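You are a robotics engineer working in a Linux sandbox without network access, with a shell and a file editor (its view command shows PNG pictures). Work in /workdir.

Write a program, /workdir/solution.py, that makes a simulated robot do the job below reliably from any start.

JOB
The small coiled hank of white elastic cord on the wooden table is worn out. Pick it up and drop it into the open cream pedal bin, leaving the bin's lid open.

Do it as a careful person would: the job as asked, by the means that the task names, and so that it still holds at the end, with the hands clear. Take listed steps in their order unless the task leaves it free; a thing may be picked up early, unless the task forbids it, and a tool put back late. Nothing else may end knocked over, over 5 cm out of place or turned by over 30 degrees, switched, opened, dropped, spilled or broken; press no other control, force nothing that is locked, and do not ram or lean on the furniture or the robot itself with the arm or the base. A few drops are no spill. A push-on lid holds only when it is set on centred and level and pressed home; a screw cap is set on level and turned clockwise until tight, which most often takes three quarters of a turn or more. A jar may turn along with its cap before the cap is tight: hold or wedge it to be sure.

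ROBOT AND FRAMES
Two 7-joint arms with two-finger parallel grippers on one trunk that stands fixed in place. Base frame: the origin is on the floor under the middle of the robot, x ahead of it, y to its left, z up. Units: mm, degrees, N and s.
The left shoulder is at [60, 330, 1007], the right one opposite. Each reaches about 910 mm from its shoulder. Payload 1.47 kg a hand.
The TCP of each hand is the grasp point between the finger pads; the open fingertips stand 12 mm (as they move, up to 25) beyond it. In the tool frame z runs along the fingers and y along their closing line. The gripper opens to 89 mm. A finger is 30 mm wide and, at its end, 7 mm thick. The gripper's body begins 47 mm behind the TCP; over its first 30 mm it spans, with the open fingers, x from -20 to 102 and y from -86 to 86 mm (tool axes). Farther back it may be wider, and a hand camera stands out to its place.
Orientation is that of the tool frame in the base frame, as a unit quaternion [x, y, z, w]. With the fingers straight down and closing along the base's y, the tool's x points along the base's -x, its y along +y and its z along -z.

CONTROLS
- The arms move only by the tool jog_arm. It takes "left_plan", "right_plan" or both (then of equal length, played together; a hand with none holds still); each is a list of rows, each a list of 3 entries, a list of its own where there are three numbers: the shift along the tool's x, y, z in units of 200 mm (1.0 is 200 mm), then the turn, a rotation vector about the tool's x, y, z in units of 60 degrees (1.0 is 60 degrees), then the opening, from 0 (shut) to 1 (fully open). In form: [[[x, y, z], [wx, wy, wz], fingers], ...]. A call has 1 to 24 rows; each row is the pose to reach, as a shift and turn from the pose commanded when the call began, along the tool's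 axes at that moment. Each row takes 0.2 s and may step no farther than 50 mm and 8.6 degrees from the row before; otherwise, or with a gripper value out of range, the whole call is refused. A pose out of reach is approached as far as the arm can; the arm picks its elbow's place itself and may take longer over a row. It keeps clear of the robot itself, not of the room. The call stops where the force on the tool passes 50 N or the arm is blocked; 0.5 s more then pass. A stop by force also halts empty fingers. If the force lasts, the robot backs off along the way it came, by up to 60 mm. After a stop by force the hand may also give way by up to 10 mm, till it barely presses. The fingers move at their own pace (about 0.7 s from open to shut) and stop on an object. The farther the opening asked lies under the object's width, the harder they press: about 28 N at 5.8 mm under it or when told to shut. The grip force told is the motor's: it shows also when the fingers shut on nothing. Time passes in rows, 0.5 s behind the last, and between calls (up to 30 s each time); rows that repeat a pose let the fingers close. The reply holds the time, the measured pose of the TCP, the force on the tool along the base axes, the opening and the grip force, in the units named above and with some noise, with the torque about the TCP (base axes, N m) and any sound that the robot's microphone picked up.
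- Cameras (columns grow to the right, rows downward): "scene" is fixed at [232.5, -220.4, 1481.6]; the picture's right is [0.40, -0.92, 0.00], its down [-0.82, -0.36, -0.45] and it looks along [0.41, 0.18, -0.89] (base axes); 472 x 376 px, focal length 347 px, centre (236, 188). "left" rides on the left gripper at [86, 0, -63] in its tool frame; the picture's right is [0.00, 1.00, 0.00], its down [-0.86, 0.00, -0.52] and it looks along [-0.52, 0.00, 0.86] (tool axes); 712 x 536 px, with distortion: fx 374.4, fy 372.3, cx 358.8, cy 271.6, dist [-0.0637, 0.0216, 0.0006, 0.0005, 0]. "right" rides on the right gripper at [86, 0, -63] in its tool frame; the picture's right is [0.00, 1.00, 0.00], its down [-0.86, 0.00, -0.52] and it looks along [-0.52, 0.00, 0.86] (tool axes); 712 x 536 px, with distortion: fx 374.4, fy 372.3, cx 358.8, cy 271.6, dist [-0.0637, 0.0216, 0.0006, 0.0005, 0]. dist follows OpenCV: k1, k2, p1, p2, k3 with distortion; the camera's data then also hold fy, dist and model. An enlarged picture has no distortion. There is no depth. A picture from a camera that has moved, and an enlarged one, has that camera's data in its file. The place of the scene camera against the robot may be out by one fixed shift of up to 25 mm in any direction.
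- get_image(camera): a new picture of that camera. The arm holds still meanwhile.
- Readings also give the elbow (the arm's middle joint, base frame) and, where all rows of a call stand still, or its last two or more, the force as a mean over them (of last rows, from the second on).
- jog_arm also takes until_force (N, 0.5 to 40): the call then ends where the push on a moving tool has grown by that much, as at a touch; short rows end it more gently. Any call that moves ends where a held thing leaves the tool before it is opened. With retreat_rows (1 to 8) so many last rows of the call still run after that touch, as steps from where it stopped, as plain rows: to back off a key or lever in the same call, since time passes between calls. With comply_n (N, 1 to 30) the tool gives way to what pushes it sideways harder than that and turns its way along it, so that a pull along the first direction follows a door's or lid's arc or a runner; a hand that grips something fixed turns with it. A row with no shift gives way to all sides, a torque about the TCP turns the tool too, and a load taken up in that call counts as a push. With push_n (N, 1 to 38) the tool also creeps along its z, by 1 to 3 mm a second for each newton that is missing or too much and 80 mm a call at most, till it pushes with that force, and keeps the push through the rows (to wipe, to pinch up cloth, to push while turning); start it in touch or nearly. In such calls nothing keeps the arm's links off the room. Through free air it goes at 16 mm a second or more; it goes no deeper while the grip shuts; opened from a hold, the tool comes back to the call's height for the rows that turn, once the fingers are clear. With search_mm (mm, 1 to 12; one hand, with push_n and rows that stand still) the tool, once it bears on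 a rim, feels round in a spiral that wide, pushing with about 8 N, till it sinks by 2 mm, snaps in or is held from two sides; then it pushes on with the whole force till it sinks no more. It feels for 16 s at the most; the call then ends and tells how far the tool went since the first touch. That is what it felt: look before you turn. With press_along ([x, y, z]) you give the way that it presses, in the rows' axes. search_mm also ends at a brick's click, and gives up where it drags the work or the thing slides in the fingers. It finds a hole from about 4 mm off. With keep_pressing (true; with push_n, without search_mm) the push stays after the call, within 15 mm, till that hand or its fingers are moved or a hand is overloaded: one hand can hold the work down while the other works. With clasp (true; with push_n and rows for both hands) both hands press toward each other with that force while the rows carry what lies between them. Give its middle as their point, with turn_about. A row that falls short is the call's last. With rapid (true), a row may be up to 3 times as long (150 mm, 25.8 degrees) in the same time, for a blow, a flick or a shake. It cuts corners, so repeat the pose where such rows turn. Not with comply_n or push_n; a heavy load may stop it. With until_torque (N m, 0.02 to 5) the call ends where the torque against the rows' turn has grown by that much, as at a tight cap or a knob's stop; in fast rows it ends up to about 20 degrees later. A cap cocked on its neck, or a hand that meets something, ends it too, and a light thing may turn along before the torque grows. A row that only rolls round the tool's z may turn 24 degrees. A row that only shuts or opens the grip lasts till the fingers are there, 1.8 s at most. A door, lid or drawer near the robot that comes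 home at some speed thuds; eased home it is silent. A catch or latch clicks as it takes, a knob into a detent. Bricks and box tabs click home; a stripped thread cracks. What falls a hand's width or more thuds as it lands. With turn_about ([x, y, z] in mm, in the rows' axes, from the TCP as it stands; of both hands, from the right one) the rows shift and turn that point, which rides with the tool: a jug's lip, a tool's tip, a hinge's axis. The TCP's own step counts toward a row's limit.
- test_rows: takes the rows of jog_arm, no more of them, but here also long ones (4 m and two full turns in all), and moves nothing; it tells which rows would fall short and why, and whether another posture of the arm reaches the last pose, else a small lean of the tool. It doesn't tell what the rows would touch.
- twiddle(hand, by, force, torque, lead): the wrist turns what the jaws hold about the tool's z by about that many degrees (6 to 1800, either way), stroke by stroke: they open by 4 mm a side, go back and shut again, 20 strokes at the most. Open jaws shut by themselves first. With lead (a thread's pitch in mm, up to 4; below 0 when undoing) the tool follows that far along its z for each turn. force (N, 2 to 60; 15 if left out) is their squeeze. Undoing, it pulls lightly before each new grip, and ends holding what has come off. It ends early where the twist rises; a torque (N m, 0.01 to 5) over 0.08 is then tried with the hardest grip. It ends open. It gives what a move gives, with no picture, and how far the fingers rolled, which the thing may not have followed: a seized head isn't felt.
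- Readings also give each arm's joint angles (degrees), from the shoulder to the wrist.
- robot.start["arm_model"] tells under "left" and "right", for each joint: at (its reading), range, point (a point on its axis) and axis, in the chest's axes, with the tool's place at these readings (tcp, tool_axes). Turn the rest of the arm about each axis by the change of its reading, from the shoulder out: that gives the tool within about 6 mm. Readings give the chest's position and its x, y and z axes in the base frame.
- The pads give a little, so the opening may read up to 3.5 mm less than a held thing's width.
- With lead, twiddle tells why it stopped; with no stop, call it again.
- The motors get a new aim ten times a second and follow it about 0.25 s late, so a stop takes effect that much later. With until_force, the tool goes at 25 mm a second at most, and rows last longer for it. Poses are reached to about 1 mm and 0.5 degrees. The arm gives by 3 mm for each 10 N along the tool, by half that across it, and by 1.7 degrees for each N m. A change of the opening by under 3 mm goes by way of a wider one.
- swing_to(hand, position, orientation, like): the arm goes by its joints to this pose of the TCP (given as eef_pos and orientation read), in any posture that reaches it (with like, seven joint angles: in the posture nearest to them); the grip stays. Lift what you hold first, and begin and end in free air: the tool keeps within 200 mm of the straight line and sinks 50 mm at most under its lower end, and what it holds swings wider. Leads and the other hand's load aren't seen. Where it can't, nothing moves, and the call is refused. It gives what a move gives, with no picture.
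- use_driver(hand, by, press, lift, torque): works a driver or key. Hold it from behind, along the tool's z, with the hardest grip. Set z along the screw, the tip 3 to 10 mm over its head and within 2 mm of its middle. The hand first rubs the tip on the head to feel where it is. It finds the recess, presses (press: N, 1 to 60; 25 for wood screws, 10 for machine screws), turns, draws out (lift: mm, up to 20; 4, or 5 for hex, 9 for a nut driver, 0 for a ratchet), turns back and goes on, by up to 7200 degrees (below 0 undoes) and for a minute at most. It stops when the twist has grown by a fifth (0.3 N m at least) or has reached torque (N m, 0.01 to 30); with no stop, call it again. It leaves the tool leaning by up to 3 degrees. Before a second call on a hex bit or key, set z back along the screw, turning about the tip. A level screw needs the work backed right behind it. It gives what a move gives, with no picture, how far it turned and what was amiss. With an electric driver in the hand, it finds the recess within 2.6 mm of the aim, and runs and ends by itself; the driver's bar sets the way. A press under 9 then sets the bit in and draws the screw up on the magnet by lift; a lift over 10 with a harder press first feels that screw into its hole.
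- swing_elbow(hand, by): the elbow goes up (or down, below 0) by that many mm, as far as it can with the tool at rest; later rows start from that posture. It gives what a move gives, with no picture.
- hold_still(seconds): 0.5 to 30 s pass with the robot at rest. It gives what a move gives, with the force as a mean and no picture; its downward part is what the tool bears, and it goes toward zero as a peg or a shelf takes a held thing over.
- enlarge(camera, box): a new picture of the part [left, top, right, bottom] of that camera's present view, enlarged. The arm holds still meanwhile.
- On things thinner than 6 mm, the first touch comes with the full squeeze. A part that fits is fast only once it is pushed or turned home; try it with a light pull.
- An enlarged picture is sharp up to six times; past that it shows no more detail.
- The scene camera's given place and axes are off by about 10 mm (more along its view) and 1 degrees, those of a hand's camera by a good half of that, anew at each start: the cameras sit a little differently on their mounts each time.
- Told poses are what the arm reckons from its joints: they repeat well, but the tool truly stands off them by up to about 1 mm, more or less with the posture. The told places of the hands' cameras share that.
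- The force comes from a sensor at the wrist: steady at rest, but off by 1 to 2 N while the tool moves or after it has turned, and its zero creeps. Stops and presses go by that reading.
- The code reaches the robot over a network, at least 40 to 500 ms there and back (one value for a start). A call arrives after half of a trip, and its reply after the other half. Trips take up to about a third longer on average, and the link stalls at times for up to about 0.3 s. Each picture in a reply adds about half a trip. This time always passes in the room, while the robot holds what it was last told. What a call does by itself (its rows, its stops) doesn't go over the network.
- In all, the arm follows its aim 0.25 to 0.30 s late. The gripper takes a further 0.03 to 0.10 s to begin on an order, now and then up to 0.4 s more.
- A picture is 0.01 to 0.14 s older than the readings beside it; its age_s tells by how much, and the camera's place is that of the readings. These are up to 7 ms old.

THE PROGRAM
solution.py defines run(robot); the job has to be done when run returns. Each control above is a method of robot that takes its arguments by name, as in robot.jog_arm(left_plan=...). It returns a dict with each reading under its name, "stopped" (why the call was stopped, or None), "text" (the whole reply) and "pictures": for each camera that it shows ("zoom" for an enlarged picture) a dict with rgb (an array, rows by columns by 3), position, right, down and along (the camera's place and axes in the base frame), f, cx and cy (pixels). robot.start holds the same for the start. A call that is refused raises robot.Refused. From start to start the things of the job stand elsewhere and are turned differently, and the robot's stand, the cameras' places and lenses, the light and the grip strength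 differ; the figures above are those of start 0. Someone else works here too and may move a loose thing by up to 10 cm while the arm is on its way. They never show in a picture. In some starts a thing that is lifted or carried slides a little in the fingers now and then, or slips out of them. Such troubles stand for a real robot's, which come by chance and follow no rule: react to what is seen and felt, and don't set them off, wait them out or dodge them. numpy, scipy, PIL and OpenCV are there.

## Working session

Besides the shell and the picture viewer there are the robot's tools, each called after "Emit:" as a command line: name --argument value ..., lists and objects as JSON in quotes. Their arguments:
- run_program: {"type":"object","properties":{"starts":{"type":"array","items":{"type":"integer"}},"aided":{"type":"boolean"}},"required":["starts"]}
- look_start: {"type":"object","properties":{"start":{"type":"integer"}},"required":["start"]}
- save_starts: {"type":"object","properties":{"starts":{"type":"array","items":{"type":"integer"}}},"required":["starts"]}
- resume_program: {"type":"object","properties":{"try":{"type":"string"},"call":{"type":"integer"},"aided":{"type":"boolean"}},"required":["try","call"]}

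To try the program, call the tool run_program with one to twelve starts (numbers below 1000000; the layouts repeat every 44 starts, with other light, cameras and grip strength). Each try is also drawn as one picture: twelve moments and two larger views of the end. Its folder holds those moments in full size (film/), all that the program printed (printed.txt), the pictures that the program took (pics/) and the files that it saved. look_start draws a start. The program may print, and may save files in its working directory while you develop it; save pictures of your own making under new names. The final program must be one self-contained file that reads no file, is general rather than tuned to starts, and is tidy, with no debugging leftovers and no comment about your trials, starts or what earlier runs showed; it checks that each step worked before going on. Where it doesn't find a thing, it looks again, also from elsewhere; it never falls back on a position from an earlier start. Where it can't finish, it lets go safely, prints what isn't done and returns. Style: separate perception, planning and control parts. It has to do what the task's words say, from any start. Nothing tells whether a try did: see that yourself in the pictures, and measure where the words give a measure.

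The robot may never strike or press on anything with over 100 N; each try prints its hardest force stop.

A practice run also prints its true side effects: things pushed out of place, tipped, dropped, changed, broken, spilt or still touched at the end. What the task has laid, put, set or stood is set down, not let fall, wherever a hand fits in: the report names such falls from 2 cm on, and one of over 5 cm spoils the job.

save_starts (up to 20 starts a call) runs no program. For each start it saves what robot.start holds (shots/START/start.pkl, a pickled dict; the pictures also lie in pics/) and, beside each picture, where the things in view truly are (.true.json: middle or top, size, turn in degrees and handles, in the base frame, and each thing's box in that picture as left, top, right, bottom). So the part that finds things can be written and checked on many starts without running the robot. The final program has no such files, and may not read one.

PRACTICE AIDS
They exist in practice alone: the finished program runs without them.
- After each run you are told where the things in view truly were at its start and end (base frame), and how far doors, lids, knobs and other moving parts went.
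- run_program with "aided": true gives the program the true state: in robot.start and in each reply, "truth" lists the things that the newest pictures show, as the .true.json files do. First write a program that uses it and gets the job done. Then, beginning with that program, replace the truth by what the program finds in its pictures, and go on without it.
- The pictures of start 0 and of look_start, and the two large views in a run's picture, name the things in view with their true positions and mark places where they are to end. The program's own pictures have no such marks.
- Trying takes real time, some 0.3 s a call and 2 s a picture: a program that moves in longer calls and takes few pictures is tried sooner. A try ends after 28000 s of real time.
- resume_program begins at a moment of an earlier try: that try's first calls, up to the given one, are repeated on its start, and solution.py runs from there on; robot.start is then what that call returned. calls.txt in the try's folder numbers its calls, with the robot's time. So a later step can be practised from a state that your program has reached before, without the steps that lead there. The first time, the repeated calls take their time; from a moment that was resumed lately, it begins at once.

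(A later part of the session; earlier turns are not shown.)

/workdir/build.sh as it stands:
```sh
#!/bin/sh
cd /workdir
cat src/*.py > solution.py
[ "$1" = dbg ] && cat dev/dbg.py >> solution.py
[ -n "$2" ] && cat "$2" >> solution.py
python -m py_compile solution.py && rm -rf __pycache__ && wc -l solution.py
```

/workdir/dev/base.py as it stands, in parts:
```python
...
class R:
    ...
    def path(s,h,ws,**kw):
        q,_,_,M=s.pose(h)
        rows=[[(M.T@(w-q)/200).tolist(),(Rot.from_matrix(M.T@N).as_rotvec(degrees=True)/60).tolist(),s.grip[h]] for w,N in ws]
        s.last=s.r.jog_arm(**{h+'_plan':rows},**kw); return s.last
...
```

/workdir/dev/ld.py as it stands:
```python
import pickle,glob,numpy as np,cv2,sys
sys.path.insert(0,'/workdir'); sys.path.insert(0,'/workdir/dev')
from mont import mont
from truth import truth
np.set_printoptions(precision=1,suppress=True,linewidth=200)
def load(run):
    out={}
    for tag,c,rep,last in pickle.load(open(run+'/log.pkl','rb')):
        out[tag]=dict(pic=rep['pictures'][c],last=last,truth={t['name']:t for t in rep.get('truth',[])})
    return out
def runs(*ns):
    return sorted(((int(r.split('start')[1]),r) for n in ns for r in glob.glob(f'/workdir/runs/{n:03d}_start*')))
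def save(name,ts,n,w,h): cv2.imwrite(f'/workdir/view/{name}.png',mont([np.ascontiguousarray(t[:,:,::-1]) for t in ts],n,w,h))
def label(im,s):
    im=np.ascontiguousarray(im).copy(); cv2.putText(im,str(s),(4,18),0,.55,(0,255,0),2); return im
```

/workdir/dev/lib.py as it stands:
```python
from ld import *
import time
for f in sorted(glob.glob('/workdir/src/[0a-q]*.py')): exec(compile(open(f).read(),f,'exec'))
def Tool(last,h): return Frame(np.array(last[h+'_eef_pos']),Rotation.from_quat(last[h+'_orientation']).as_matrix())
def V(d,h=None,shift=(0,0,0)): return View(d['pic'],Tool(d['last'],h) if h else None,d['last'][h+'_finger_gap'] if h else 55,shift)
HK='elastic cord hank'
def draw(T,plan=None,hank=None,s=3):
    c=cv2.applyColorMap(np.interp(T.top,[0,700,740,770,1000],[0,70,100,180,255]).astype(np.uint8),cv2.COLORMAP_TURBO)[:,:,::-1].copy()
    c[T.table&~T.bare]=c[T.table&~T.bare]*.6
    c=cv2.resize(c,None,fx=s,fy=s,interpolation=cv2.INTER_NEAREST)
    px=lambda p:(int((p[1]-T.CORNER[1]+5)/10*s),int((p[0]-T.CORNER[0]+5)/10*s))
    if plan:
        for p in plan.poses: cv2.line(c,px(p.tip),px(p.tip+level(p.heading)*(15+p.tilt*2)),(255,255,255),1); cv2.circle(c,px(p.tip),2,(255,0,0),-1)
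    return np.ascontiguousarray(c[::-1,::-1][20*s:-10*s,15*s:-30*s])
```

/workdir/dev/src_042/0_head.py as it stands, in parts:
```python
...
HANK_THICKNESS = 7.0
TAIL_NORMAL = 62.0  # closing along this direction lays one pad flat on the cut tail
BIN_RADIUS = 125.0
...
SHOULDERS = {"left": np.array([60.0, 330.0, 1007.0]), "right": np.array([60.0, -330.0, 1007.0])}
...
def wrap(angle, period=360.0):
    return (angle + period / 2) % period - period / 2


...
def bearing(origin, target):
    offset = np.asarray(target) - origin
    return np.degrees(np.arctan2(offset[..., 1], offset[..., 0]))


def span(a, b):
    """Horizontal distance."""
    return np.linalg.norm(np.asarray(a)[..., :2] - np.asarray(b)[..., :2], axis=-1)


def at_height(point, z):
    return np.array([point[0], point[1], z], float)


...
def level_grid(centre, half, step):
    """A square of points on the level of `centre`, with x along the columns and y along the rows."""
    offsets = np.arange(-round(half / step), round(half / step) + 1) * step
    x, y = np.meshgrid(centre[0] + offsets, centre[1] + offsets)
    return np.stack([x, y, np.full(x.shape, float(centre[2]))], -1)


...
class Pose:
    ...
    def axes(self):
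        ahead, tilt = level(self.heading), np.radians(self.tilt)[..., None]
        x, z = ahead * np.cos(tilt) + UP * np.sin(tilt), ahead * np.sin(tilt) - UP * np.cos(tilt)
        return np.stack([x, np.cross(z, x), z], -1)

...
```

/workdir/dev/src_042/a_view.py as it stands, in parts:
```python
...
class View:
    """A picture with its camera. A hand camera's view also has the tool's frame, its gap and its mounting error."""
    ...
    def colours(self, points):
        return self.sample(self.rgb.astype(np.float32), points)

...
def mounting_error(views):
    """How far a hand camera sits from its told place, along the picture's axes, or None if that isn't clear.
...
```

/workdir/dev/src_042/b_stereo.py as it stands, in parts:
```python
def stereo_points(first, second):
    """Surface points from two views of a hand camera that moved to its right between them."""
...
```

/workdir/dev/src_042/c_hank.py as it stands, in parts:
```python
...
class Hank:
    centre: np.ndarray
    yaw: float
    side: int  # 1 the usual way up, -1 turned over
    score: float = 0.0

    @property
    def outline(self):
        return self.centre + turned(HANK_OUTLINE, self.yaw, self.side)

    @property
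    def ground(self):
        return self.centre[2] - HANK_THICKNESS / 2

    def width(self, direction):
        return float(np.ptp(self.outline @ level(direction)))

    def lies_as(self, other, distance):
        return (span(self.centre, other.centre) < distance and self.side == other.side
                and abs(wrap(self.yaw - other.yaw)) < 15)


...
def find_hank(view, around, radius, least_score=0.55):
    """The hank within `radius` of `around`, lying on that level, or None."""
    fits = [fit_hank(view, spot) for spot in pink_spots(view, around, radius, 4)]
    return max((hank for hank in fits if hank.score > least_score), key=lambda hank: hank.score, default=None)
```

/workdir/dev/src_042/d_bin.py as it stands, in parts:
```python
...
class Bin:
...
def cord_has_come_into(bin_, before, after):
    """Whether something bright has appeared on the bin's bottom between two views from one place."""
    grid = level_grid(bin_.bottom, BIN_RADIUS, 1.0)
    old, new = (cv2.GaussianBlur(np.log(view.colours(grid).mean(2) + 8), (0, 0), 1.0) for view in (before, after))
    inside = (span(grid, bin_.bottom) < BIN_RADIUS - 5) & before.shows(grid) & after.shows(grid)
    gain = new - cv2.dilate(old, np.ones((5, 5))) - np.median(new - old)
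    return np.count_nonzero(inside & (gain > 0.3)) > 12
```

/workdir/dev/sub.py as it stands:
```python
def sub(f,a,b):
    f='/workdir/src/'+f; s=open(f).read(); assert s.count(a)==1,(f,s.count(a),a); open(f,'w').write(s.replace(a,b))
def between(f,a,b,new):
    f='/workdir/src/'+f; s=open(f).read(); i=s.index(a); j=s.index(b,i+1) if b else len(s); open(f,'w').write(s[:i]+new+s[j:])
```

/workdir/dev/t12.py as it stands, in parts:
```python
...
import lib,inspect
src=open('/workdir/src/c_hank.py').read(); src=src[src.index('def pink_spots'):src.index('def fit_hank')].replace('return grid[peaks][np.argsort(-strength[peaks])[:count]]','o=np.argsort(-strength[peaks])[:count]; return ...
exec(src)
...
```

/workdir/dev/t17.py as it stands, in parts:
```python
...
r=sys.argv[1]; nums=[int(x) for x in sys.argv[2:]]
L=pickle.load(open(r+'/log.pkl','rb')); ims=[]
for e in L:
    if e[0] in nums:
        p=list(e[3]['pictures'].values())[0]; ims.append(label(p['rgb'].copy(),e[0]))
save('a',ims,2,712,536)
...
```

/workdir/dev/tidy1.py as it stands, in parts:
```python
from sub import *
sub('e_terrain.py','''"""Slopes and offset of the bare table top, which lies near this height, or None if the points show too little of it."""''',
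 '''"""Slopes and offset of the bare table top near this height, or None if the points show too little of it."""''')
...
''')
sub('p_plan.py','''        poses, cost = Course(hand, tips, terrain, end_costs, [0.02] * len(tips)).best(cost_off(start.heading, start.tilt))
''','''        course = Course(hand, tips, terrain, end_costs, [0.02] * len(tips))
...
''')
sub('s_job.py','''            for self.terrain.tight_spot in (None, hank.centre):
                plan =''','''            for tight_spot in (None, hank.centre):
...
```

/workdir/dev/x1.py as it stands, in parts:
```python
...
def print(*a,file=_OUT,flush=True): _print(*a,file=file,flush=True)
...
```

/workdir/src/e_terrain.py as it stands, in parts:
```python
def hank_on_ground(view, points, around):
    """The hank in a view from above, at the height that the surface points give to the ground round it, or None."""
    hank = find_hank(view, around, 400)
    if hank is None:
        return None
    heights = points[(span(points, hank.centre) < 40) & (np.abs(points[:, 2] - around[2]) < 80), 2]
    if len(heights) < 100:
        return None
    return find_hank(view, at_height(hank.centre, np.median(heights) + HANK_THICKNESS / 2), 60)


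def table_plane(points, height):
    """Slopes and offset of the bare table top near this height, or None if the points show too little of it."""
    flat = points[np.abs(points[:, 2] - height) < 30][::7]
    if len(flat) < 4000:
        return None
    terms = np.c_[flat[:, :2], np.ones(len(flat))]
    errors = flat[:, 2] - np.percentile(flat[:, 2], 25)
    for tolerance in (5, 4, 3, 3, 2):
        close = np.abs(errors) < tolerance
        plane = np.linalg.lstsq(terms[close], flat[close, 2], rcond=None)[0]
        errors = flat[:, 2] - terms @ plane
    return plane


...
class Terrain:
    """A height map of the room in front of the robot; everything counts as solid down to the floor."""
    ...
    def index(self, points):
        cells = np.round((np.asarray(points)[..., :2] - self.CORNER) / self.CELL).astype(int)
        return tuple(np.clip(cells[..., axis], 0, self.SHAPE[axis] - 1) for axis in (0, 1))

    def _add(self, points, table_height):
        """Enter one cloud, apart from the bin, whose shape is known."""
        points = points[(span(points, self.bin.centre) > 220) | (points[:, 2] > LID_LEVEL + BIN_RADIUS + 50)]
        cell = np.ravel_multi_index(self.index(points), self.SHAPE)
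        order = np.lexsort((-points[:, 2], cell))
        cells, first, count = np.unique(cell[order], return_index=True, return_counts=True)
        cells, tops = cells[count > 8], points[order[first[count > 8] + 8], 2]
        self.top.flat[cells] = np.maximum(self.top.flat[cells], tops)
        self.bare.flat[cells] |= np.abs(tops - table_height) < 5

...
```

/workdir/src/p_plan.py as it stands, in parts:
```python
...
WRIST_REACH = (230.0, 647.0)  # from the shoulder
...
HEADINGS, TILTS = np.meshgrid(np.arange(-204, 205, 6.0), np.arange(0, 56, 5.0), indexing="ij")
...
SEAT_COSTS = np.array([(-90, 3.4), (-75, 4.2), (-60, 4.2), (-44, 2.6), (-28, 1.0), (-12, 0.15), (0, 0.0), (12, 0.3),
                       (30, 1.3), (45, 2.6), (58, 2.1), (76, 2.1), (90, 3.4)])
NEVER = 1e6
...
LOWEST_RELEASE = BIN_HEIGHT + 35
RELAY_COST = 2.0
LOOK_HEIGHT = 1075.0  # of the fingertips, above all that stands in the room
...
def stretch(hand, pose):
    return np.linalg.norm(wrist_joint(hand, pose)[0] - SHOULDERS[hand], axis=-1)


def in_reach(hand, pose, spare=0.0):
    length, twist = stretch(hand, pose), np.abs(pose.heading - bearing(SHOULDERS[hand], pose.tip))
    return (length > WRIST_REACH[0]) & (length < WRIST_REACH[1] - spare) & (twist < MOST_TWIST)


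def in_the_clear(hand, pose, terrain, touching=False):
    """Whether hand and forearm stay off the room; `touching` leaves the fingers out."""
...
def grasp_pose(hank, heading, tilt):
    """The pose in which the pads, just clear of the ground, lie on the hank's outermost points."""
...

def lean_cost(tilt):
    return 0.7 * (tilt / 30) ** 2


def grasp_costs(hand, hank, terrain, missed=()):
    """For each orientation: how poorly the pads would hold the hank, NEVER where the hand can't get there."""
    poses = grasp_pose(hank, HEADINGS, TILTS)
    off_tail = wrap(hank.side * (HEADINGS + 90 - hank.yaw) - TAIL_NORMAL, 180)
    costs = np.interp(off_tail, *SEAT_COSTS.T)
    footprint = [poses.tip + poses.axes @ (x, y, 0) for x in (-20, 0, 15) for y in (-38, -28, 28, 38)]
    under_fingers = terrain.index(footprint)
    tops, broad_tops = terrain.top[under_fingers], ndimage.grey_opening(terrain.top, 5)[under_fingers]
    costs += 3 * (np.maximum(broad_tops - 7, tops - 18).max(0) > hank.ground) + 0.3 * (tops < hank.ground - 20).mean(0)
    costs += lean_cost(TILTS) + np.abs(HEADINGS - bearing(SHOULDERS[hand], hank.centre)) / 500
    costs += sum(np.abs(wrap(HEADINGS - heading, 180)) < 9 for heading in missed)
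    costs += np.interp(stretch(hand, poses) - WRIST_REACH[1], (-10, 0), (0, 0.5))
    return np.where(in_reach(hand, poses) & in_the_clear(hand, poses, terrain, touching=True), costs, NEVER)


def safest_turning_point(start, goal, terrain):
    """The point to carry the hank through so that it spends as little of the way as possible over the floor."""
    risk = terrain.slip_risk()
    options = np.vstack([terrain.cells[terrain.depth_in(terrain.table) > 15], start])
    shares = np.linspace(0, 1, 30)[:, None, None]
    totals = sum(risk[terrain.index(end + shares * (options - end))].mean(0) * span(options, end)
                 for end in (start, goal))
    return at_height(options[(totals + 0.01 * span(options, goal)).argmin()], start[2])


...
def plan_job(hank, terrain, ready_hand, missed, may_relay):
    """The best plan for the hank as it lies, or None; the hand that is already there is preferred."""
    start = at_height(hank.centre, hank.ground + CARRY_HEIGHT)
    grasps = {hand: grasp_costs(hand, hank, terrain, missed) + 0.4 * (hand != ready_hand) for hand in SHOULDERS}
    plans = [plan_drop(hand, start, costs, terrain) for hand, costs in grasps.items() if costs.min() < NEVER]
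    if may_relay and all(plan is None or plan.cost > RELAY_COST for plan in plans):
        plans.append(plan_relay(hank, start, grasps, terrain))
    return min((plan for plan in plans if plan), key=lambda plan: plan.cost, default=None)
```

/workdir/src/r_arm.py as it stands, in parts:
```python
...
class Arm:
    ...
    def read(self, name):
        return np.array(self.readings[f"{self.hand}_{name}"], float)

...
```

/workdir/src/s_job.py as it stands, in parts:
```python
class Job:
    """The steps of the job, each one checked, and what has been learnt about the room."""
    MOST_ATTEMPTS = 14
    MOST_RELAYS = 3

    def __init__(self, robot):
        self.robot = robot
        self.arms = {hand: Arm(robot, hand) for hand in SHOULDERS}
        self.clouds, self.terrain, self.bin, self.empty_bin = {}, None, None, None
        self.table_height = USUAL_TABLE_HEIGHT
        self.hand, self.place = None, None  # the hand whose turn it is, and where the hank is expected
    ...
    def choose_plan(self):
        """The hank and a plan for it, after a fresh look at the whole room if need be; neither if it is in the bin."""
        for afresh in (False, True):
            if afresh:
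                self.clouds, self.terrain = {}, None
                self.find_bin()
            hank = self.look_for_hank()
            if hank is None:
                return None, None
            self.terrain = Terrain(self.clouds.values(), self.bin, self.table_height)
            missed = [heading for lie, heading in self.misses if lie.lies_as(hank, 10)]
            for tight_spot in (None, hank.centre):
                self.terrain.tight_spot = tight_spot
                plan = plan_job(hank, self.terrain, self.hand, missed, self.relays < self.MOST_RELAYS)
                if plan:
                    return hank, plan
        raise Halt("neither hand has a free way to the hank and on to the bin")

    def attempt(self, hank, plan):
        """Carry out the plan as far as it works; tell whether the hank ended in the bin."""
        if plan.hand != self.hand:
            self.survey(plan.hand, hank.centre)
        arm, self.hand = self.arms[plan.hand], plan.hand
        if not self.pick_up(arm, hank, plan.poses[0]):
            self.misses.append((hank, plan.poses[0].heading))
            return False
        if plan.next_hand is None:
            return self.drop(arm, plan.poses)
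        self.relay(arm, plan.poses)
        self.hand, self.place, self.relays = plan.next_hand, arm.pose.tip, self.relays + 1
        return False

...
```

```bash
cd /workdir
cat > dev/tidy2.py <<'E'
from sub import *
sub('e_terrain.py','''    def _add(self, points, table_height):''','''    def height(self, points):
        """Of what stands below the points, interpolated between the cells."""
        cells = np.moveaxis((points[..., :2] - self.CORNER) / self.CELL, -1, 0)
        return ndimage.map_coordinates(self.top, cells, order=1, mode="nearest")

    def _add(self, points, table_height):''')
between('p_plan.py','def grasp_costs(','def safest_turning_point(','''def footing_cost(poses, hank, terrain):
    """How badly the ends of the open fingers would stand on something beside the hank, or off the table."""
    around = terrain.top[span(terrain.cells, hank.centre) < 35]
    ground = max(np.percentile(around, 25), hank.ground - 4)
    ends = np.array([poses.tip + poses.axes @ (x, y, 0) for x in np.linspace(-18, 18, 7) for y in (-38, -26, 26, 38)])
    relief = terrain.height(ends) - ground
    steps = np.interp(relief, (4, 8, 100), (0, 14, 106))  # a little relief is noise, more is a step, with a margin
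    overlap = (steps - (ends[..., 2] - hank.ground).clip(min=0)).max(0)
    return 0.4 * overlap.clip(0, 15) + 0.3 * (relief < -20).mean(0)


def grasp_costs(hand, hank, terrain, missed=()):
    """For each orientation: how poorly the pads would hold the hank, NEVER where the hand can't get there."""
    poses = grasp_pose(hank, HEADINGS, TILTS)
    off_tail = wrap(hank.side * (HEADINGS + 90 - hank.yaw) - TAIL_NORMAL, 180)
    costs = np.interp(off_tail, *SEAT_COSTS.T) + footing_cost(poses, hank, terrain)
    costs += 0.7 * (TILTS / 30) ** 2 + np.abs(HEADINGS - bearing(SHOULDERS[hand], hank.centre)) / 500
    for miss in missed:
        costs += (np.abs(wrap(HEADINGS - miss.heading, 180)) < 9) + 0.3 * (np.abs(TILTS - miss.tilt) < 8)
    costs += np.interp(stretch(hand, poses) - WRIST_REACH[1], (-10, 0), (0, 0.5))
    return np.where(in_reach(hand, poses) & in_the_clear(hand, poses, terrain, touching=True), costs, NEVER)


''')
sub('p_plan.py','''def lean_cost(tilt):
    return 0.7 * (tilt / 30) ** 2


''','')
sub('p_plan.py','RELAY_COST = 2.0','RELAY_COST = 0.3  # small, for only a good hold should leave the table')
sub('p_plan.py','+ 0.4 * (hand != ready_hand)','+ 0.15 * (hand != ready_hand)')
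sub('s_job.py','missed = [heading for lie, heading in self.misses if','missed = [pose for lie, pose in self.misses if')
sub('s_job.py','self.misses.append((hank, plan.poses[0].heading))','self.misses.append((hank, plan.poses[0]))')
sub('s_job.py','MOST_ATTEMPTS = 14','MOST_ATTEMPTS = 20')
E
python dev/tidy2.py; grep -n lean_cost src/*.py
cat > dev/t18.py <<'E'
from lib import *
from multiprocessing import Pool
def T(p):
    t=Terrain.__new__(Terrain); t.__dict__.update(p['terrain']); t.bin=Bin(**p['bin']); t._sphere_floors={}; t.tight_spot=None; return t
def one(a):
    r,k=a
    p=pickle.load(open(r+'/plans.pkl','rb'))[k]; t=T(p); h=Hank(**p['hank']); t0=time.time()
    pl=plan_job(h,t,p['args'][0],[],True); o=p['poses']
    f=footing_cost(grasp_pose(h,HEADINGS,TILTS),h,t)
    s=f"{r.split('/')[-1]} {k} {h.centre} foot max {f.max():.1f} mean {f.mean():.2f} | old "+(f"h{o[0]['heading']:.0f} t{o[0]['tilt']:.0f} z{o[-1]['tip'][2]:.0f}" if o else 'None')
    if pl:
        q=pl.poses[0]; s+=f" | {pl.hand[0]}>{(pl.next_hand or '-')[0]} c{pl.cost:.2f} h{q.heading:.0f} t{q.tilt:.0f} z{pl.poses[-1].tip[2]:.0f} foot {f[(HEADINGS==q.heading)&(TILTS==q.tilt)][0]:.1f} {time.time()-t0:.0f}s"
    return s
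if __name__=='__main__':
    jobs=[]
    for s,r in runs(*map(int,sys.argv[1:])):
        n=len(pickle.load(open(r+'/plans.pkl','rb'))); jobs+=[(r,k) for k in sorted({0,n-1}|({5} if n>6 else set()))]
    with Pool(4) as P:
        for s in P.imap(one,jobs): print(s,flush=True)
E
nproc; python dev/t18.py 42 43
```

```text
2
042_start47 0 [461.2 635.9 751.3] foot max 0.0 mean 0.00 | old h126 t5 z421 | l>r c0.46 h126 t5 z793 foot 0.0 3s
042_start49 0 [822.2 251.6 750.7] foot max 0.0 mean 0.00 | old h-24 t15 z380 | l>- c0.29 h-24 t15 z380 foot 0.0 1s
042_start57 0 [759.6  64.7 752.2] foot max 3.8 mean 0.45 | old h66 t30 z380 | r>r c0.52 h66 t30 z794 foot 0.0 3s
042_start57 2 [687.3  34.4 753.3] foot max 0.0 mean 0.00 | old h90 t5 z380 | r>- c0.40 h90 t5 z380 foot 0.0 3s
042_start58 0 [725.9  23.9 754.8] foot max 0.0 mean 0.00 | old h-72 t10 z380 | l>- c0.62 h-72 t10 z380 foot 0.0 3s
042_start58 1 [798.1  42.1 755.4] foot max 6.0 mean 2.34 | old h-66 t30 z380 | l>r c0.73 h-66 t30 z797 foot 0.0 3s
042_start59 0 [450.1 266.  750.3] foot max 0.0 mean 0.00 | old h-24 t0 z380 | r>- c0.42 h-24 t0 z380 foot 0.0 4s
042_start60 0 [906.9 169.9 752.8] foot max 0.0 mean 0.00 | old h-12 t45 z794 | l>r c0.38 h-12 t45 z794 foot 0.0 3s
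042_start60 1 [828.1 223.9 751.1] foot max 6.0 mean 1.25 | old h-30 t20 z504 | l>r c0.43 h-6 t15 z793 foot 0.0 3s
042_start61 0 [902.4 288.5 751.9] foot max 1.3 mean 0.02 | old h-24 t40 z463 | l>r c0.55 h-24 t40 z793 foot 0.0 3s
042_start61 2 [659.8  72.4 753.7] foot max 0.1 mean 0.02 | old h30 t5 z380 | r>- c0.11 h30 t5 z380 foot 0.0 2s
042_start62 0 [789.6 233.  750.5] foot max 0.0 mean 0.00 | old h-78 t20 z380 | l>l c0.49 h-78 t20 z792 foot 0.0 3s
042_start63 0 [801.2 103.1 752.7] foot max 0.0 mean 0.00 | old h-66 t25 z380 | l>l c0.56 h-66 t25 z794 foot 0.0 3s
042_start64 0 [737.4 218.2 749.5] foot max 0.1 mean 0.07 | old h0 t0 z380 | l>- c0.17 h0 t0 z380 foot 0.1 2s
042_start65 0 [736.6 350.4 750.1] foot max 0.0 mean 0.00 | old h-72 t0 z380 | l>- c0.20 h-72 t0 z380 foot 0.0 1s
042_start66 0 [831.  258.2 748. ] foot max 0.0 mean 0.00 | old h54 t35 z790 | l>r c0.48 h54 t35 z790 foot 0.0 3s
042_start66 1 [617.5  67.5 753.1] foot max 0.1 mean 0.02 | old h30 t0 z380 | r>- c0.15 h30 t0 z380 foot 0.0 2s
043_start67 0 [535.5 268.9 749.8] foot max 0.0 mean 0.00 | old h108 t25 z380 | l>r c0.52 h-54 t0 z791 foot 0.0 4s
043_start67 3 [520.6 275.2 754. ] foot max 6.0 mean 1.98 | old h72 t15 z380 | l>r c0.41 h-72 t15 z795 foot 0.0 4s
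043_start68 0 [722.5  99.5 747.2] foot max 1.5 mean 0.11 | old h66 t25 z380 | l>r c0.40 h66 t0 z789 foot 0.0 4s
043_start68 2 [701.3  35.7 754. ] foot max 0.0 mean 0.00 | old h78 t10 z380 | r>- c0.18 h78 t10 z380 foot 0.0 2s
043_start69 0 [821.4  89.9 747.2] foot max 2.1 mean 0.37 | old h30 t35 z789 | l>r c0.60 h30 t35 z789 foot 0.0 3s
043_start69 3 [621.2  53.7 753.1] foot max 0.3 mean 0.03 | old h36 t0 z380 | r>- c0.03 h36 t0 z380 foot 0.0 2s
043_start70 0 [597.5 298.1 751.9] foot max 1.3 mean 0.07 | old h78 t0 z504 | l>r c0.39 h-96 t5 z793 foot 0.0 4s
043_start71 0 [764.1  56.  754.2] foot max 6.0 mean 4.10 | old h-18 t15 z796 | l>r c0.45 h-30 t40 z796 foot 0.0 4s
043_start71 5 [769.3  53.8 752.4] foot max 6.0 mean 4.87 | old h-54 t15 z794 | l>r c0.49 h-42 t40 z794 foot 0.0 3s
043_start71 9 [599.1  86.3 753.4] foot max 0.0 mean 0.00 | old h24 t0 z380 | r>- c0.06 h24 t0 z380 foot 0.0 2s
043_start72 0 [788.2 124.6 751.5] foot max 0.0 mean 0.00 | old h-60 t15 z380 | l>l c0.47 h-60 t15 z793 foot 0.0 4s
043_start73 0 [743.9   2.6 750.4] foot max 0.0 mean 0.00 | old h84 t25 z380 | l>l c0.73 h-78 t20 z792 foot 0.0 4s
043_start89 0 [677.  309.  755.6] foot max 6.0 mean 2.03 | old h30 t35 z797 | l>r c0.42 h30 t35 z797 foot 0.0 3s
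043_start89 1 [653.5 255.1 757.6] foot max 6.0 mean 1.95 | old h24 t35 z380 | l>r c0.39 h30 t20 z799 foot 0.0 4s
043_start91 0 [457.9 633.3 749.3] foot max 0.0 mean 0.00 | old h-54 t0 z421 | l>- c0.39 h-54 t0 z421 foot 0.0 2s
043_start93 0 [822.8 253.1 749.5] foot max 1.0 mean 0.12 | old h-24 t15 z380 | l>l c0.41 h-30 t15 z791 foot 0.2 2s
043_start93 3 [636.8  71.  753.1] foot max 0.0 mean 0.00 | old h18 t0 z380 | r>- c0.03 h18 t0 z380 foot 0.0 2s
```

```bash
cd /workdir && cat > dev/t19.py <<'E'
from lib import *
import re
def gain(bin_,before,after):
    grid = level_grid(bin_.bottom, BIN_RADIUS, 1.0)
    old, new = (cv2.GaussianBlur(np.log(view.colours(grid).mean(2) + 8), (0, 0), 1.0) for view in (before, after))
    inside = (span(grid, bin_.bottom) < BIN_RADIUS - 5)
    g = new - cv2.dilate(old, np.ones((5, 5))) - np.median(new - old)
    return [int(np.count_nonzero(inside&(g>t))) for t in (.12,.15,.2,.3)],g*inside
ims=[]
for s,r in runs(43):
    L=pickle.load(open(r+'/log.pkl','rb')); b=Bin(**pickle.load(open(r+'/plans.pkl','rb'))[0]['bin'])
    V_=[View(e[3]['pictures']['zoom']) for e in L if e[1]=='enlarge' and e[2]['camera']!='scene']
    a,c=gain(b,V_[0],V_[1]),gain(b,V_[0],V_[-1]); print(s,a[0],c[0])
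E
python dev/t19.py
```

```text
67 [0, 0, 0, 0] [233, 213, 179, 103]
68 [0, 0, 0, 0] [300, 277, 249, 195]
69 [0, 0, 0, 0] [264, 240, 212, 136]
70 [0, 0, 0, 0] [341, 309, 262, 153]
71 [0, 0, 0, 0] [404, 390, 371, 334]
72 [0, 0, 0, 0] [247, 230, 194, 102]
73 [0, 0, 0, 0] [262, 242, 203, 115]
89 [0, 0, 0, 0] [159, 133, 86, 10]
91 [0, 0, 0, 0] [216, 190, 143, 47]
93 [0, 0, 0, 0] [212, 177, 128, 38]
```

```bash
cd /workdir && cat > dev/t20.py <<'E'
from lib import *
np.set_printoptions(precision=0,suppress=True,linewidth=200)
for a in sys.argv[1:]:
    r,k=a.split(':'); p=pickle.load(open(f'/workdir/runs/{r}/plans.pkl','rb'))[int(k)]
    top=p['terrain']['top']; c=p['hank']['centre']; i,j=int(round(c[0]/10)),int(round((c[1]+1000)/10))
    print(a,c,'table',p['terrain']['cells'][0,0,2]); print((top[i-5:i+6,j-5:j+6]-750).round().astype(int))
E
python dev/t20.py 043_start67:3 043_start89:0 043_start89:1 042_start60:1
```

```text
043_start67:3 [521. 275. 754.] table 750.3971129725273
[[ 2  2  1  1  1  1  1  1  1  1  1]
 [ 2  2  2  2  1  1  1  1  1  1  1]
 [ 3  2  2  1  1  1  1  1  1  1  1]
 [ 2  2  2  1  2  5  2  1  2  1  1]
 [ 2  2  2  2  6 10  7  5  2  1  0]
 [ 3  4  2 10  7  7  6  7  2  1  0]
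 [ 2  3  5 11 10  7  6  7  2  1  2]
 [ 2  3  4 15 12  8  4  2  2  2  2]
 [ 2  3  8 10  7  4  4  5  5  3  3]
 [ 3  2  5  5  4  3  4  5  7  6  3]
 [ 3  6  7  3  3  2  7  6  6  6  2]]
043_start89:0 [677. 309. 756.] table 751.4527203082632
[[ 5  7  4  3  7  5  2  4  7  7  4]
 [ 6  4  4  4  4  4  2  4  6  6  5]
 [ 5  7  4  4  4  5  3  4  6  7  5]
 [ 6  7  4  2  3  4  6  7  6  7  6]
 [ 5  3 14 22 17 15  9  7  7  7  6]
 [ 5  3  7 10 14 14 10  7  7  6  6]
 [ 5  3  7  5  7  7  8  7  6  6  4]
 [ 6  6  5  5  4  6  3  3  3  3  3]
 [ 7  7  8  4  2  3  3  2  3  3  3]
 [ 6  7  6  2  2  2  2  2  2  3  3]
 [ 6  6  4  2  3  3  2  2  2  2  2]]
043_start89:1 [653. 255. 758.] table 751.4527203082632
[[ 2  2  1  2  5  3  2  5  7  5  3]
 [ 2  1  2  6  6  3  2  3  7  6  6]
 [ 5  2  2  6  6  3  4  3  6  6  6]
 [ 3  5  6  6  7  7  7  4  3  7  5]
 [ 2  6  7  8  7  7  7  7  7  4  4]
 [ 1  4  8  9  8  7  7  7  9  4  5]
 [ 6  7  6  7  7  7  7  6  6  4  4]
 [ 6  3  6  5  6  7  2 14 22 17 15]
 [ 7  8  6  6  6  5  3  7 10 14 14]
 [ 7  7  6  4  5  5  2  7  5  7  7]
 [ 5  5  5  3  4  6  6  5  5  4  6]]
042_start60:1 [828. 224. 751.] table 749.4480355605338
[[   6    5    4    4    0   -1    1 -746 -746 -750 -750]
 [   5    5   14    4    0    0    1    3 -750 -750 -750]
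 [   5    5   13    0    0   -1    0    0   -1 -750 -750]
 [   5    6    5    4   -1   -1    0    0    0   -1 -750]
 [   0   -1   -1   -1    1    1   -1   -1    0    0    1]
 [   0    0   -1   -1    1    1    1    0    0    0    4]
 [   0    0    0    0    0    2    1    0    0   -1    1]
 [   0    0   -1    0    0    0    1    0    0    0   -1]
 [   0    0    0    0    1    0    1    0    0    0    1]
 [   0    0    0    0    0    0    0    1    0    0    1]
 [   0    0   -1    0    0    0    0    0    0    0    0]]
```

```bash
cd /workdir && cat > dev/tidy3.py <<'E'
from sub import *
between('e_terrain.py','    def height(self, points):','    def _add(','')
sub('d_bin.py','(gain > 0.3)) > 12','(gain > 0.2)) > 12')
sub('c_hank.py','''    score: float = 0.0

''','''    score: float = 0.0
    surroundings: np.ndarray = None  # surface points round it; None for bare table

''')
sub('c_hank.py','''    def width(self, direction):''','''    def relief(self, places):
        """How far the surface at these places near the hank stands above the ground that it lies on."""
        if self.surroundings is None:
            return np.zeros(places.shape[:-1])
        nearest = cKDTree(self.surroundings[:, :2]).query(places[..., :2], k=15)[1]
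        return np.median(self.surroundings[nearest, 2], axis=-1) - self.ground

    def width(self, direction):''')
between('e_terrain.py','def hank_on_ground(','def table_plane(','''def hank_on_ground(view, points, around):
    """The hank in a view from above, at the height that the surface points give to the ground round it, or None."""
    hank = find_hank(view, around, 400)
    if hank is None:
        return None
    points = points[(span(points, hank.centre) < 100) & (np.abs(points[:, 2] - around[2]) < 80)]
    heights = points[span(points, hank.centre) < 40, 2]
    if len(heights) < 100:
        return None
    hank = find_hank(view, at_height(hank.centre, np.median(heights) + HANK_THICKNESS / 2), 60)
    return hank and replace(hank, surroundings=points)


''')
between('p_plan.py','def footing_cost(','def grasp_costs(','''def footing_cost(poses, hank, terrain):
    """How badly the ends of the open fingers would stand on something beside the hank, or off the table."""
    ends = np.array([poses.tip + poses.axes @ (x, y, 0) for x in np.linspace(-18, 18, 7) for y in (-38, -26, 26, 38)])
    steps = np.interp(hank.relief(ends), (3.5, 7.5, 100), (0, 13, 106))  # low relief is noise; steps get a margin
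    overlap = (steps - (ends[..., 2] - hank.ground).clip(min=0)).max(0)
    return 0.4 * overlap.clip(0, 15) + 0.3 * (terrain.top[terrain.index(ends)] < hank.ground - 20).mean(0)


''')
E
python dev/tidy3.py
cat > dev/t21.py <<'E'
# footing from the close-up cloud, on logged stereo pairs
from lib import *
import re
ims=[]
for a in sys.argv[1:]:
    r,k=a.split(':'); r='/workdir/runs/'+r; k=int(k); p=pickle.load(open(r+'/plans.pkl','rb'))[k]
    tr=open(r+'/trace.txt').read().split('\n'); i=[n for n,l in enumerate(tr) if l.startswith('plan_job')][k]
    j=max(n for n in range(i) if re.match(r'\s*find_hank\(.*, 60\) -> Hank',tr[n]))
    nums=[int(l.split()[0][1:]) for l in tr[:j] if 'get_image' in l][-2:]
    L={e[0]:e for e in pickle.load(open(r+'/log.pkl','rb'))}
    h=L[nums[0]][2]['camera']; vs=[View(L[n][3]['pictures'][h],Tool(L[n][4],h),55) for n in nums]
    sh=mounting_error(vs)
    for v in vs: v.shift=sh
    pts=stereo_points(*vs); c=p['hank']['centre']; hk=hank_on_ground(vs[1],pts,c)
    t=Terrain.__new__(Terrain); t.__dict__.update(p['terrain']); t.bin=Bin(**p['bin']); t._sphere_floors={}; t.tight_spot=None
    t0=time.time(); f=footing_cost(grasp_pose(hk,HEADINGS,TILTS),hk,t); dt=time.time()-t0
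    pl=plan_job(hk,t,p['args'][0],[],True); q=pl.poses[0]
    print(a,hk.centre,f"foot max {f.max():.1f} mean {f.mean():.2f} {dt:.2f}s | {pl.hand[0]}>{(pl.next_hand or '-')[0]} c{pl.cost:.2f} h{q.heading:.0f} t{q.tilt:.0f} foot {f[(HEADINGS==q.heading)&(TILTS==q.tilt)][0]:.1f}")
    g=level_grid(hk.centre,60,.5); im=vs[1].colours(g).astype(np.uint8); rel=cv2.applyColorMap(np.interp(hk.relief(g),(-4,16),(0,255)).astype(np.uint8),cv2.COLORMAP_TURBO)[:,:,::-1].copy()
    gp=grasp_pose(hk,q.heading,q.tilt)
    for s in (1,-1):
        pp=np.array([((gp.tip+gp.axes@(x,s*y,0))-g[0,0])[:2]*2 for x,y in((-15,27.5),(15,27.5),(15,35),(-15,35))]).astype(np.int32)
        for m in (im,rel): cv2.polylines(m,[pp],True,(0,0,0),1)
    ims+=[label(im,a[4:]),rel]
save('a',ims,6,240,240)
E
python dev/t21.py 043_start71:0 043_start71:5 043_start67:3 043_start89:0 043_start89:1 042_start60:1 042_start58:1 042_start57:0 043_start69:0 043_start68:0 043_start73:0 043_start91:0
```

```text
043_start71:0 [763.1  56.8 754. ] foot max 6.0 mean 2.89 0.05s | l>r c0.46 h-42 t15 foot 0.0
043_start71:5 [768.   53.9 753.6] foot max 6.0 mean 3.89 0.05s | l>r c0.47 h-36 t30 foot 0.0
043_start67:3 [521.  273.9 751.5] foot max 0.0 mean 0.00 0.05s | r>- c0.29 h78 t15 foot 0.0
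043_start89:0 [675.7 307.4 755.1] foot max 0.0 mean 0.00 0.05s | l>r c0.42 h24 t35 foot 0.0
043_start89:1 [652.1 253.  756.5] foot max 0.4 mean 0.00 0.05s | l>r c0.40 h6 t5 foot 0.0
042_start60:1 [827.7 222.5 751.5] foot max 0.0 mean 0.00 0.05s | l>r c0.42 h-30 t20 foot 0.0
042_start58:1 [799.5  42.8 754.4] foot max 5.2 mean 0.07 0.05s | l>r c0.76 h-54 t25 foot 0.0
042_start57:0 [757.9  64.2 751.3] foot max 0.0 mean 0.00 0.05s | r>r c0.52 h66 t30 foot 0.0
043_start69:0 [822.3  92.  747.9] foot max 3.1 mean 1.14 0.06s | l>r c0.60 h30 t35 foot 0.0
043_start68:0 [720.9 100.5 746.6] foot max 0.0 mean 0.00 0.06s | l>r c0.40 h66 t0 foot 0.0
043_start73:0 [744.5   2.1 750.7] foot max 0.0 mean 0.00 0.06s | l>l c0.72 h-78 t20 foot 0.0
043_start91:0 [459.5 634.  749.7] foot max 0.0 mean 0.00 0.05s | l>r c0.41 h126 t5 foot 0.0
```

View /workdir/view/a.png

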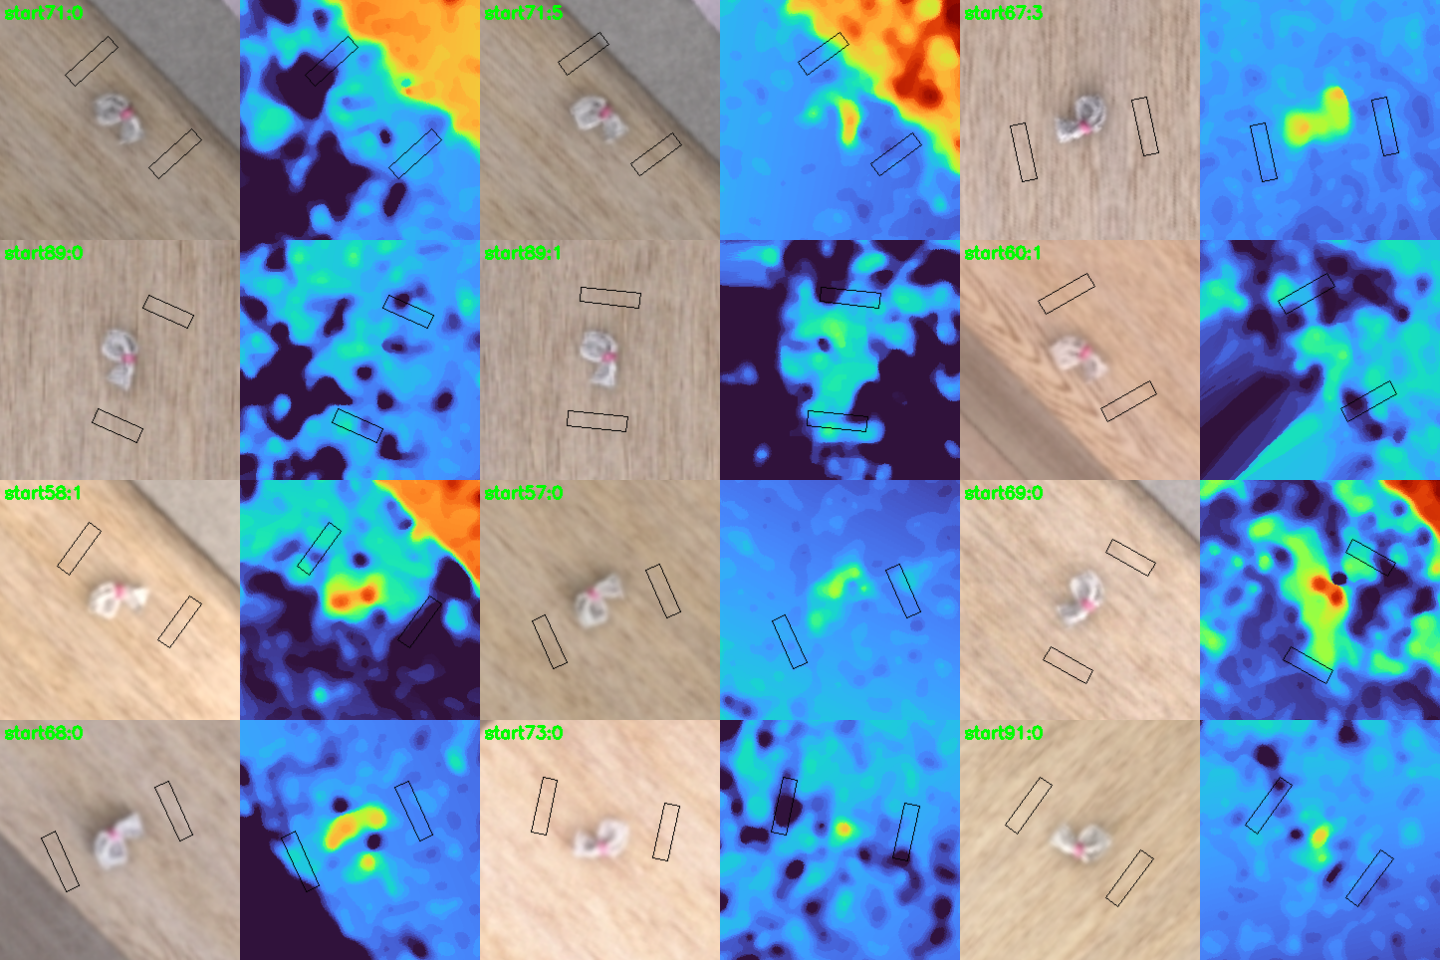

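```bash
cd /workdir && python - <<'E'
import sys; sys.path.insert(0,'dev')
from sub import *
sub('p_plan.py','(3.5, 7.5, 100), (0, 13, 106)','(4.5, 8, 100), (0, 13, 105)')
E
sed -i 's/^    if isinstance(v,Hank): return .*/&/' dev/dbg.py; ./build.sh dbg
```

```text
1203 solution.py
```

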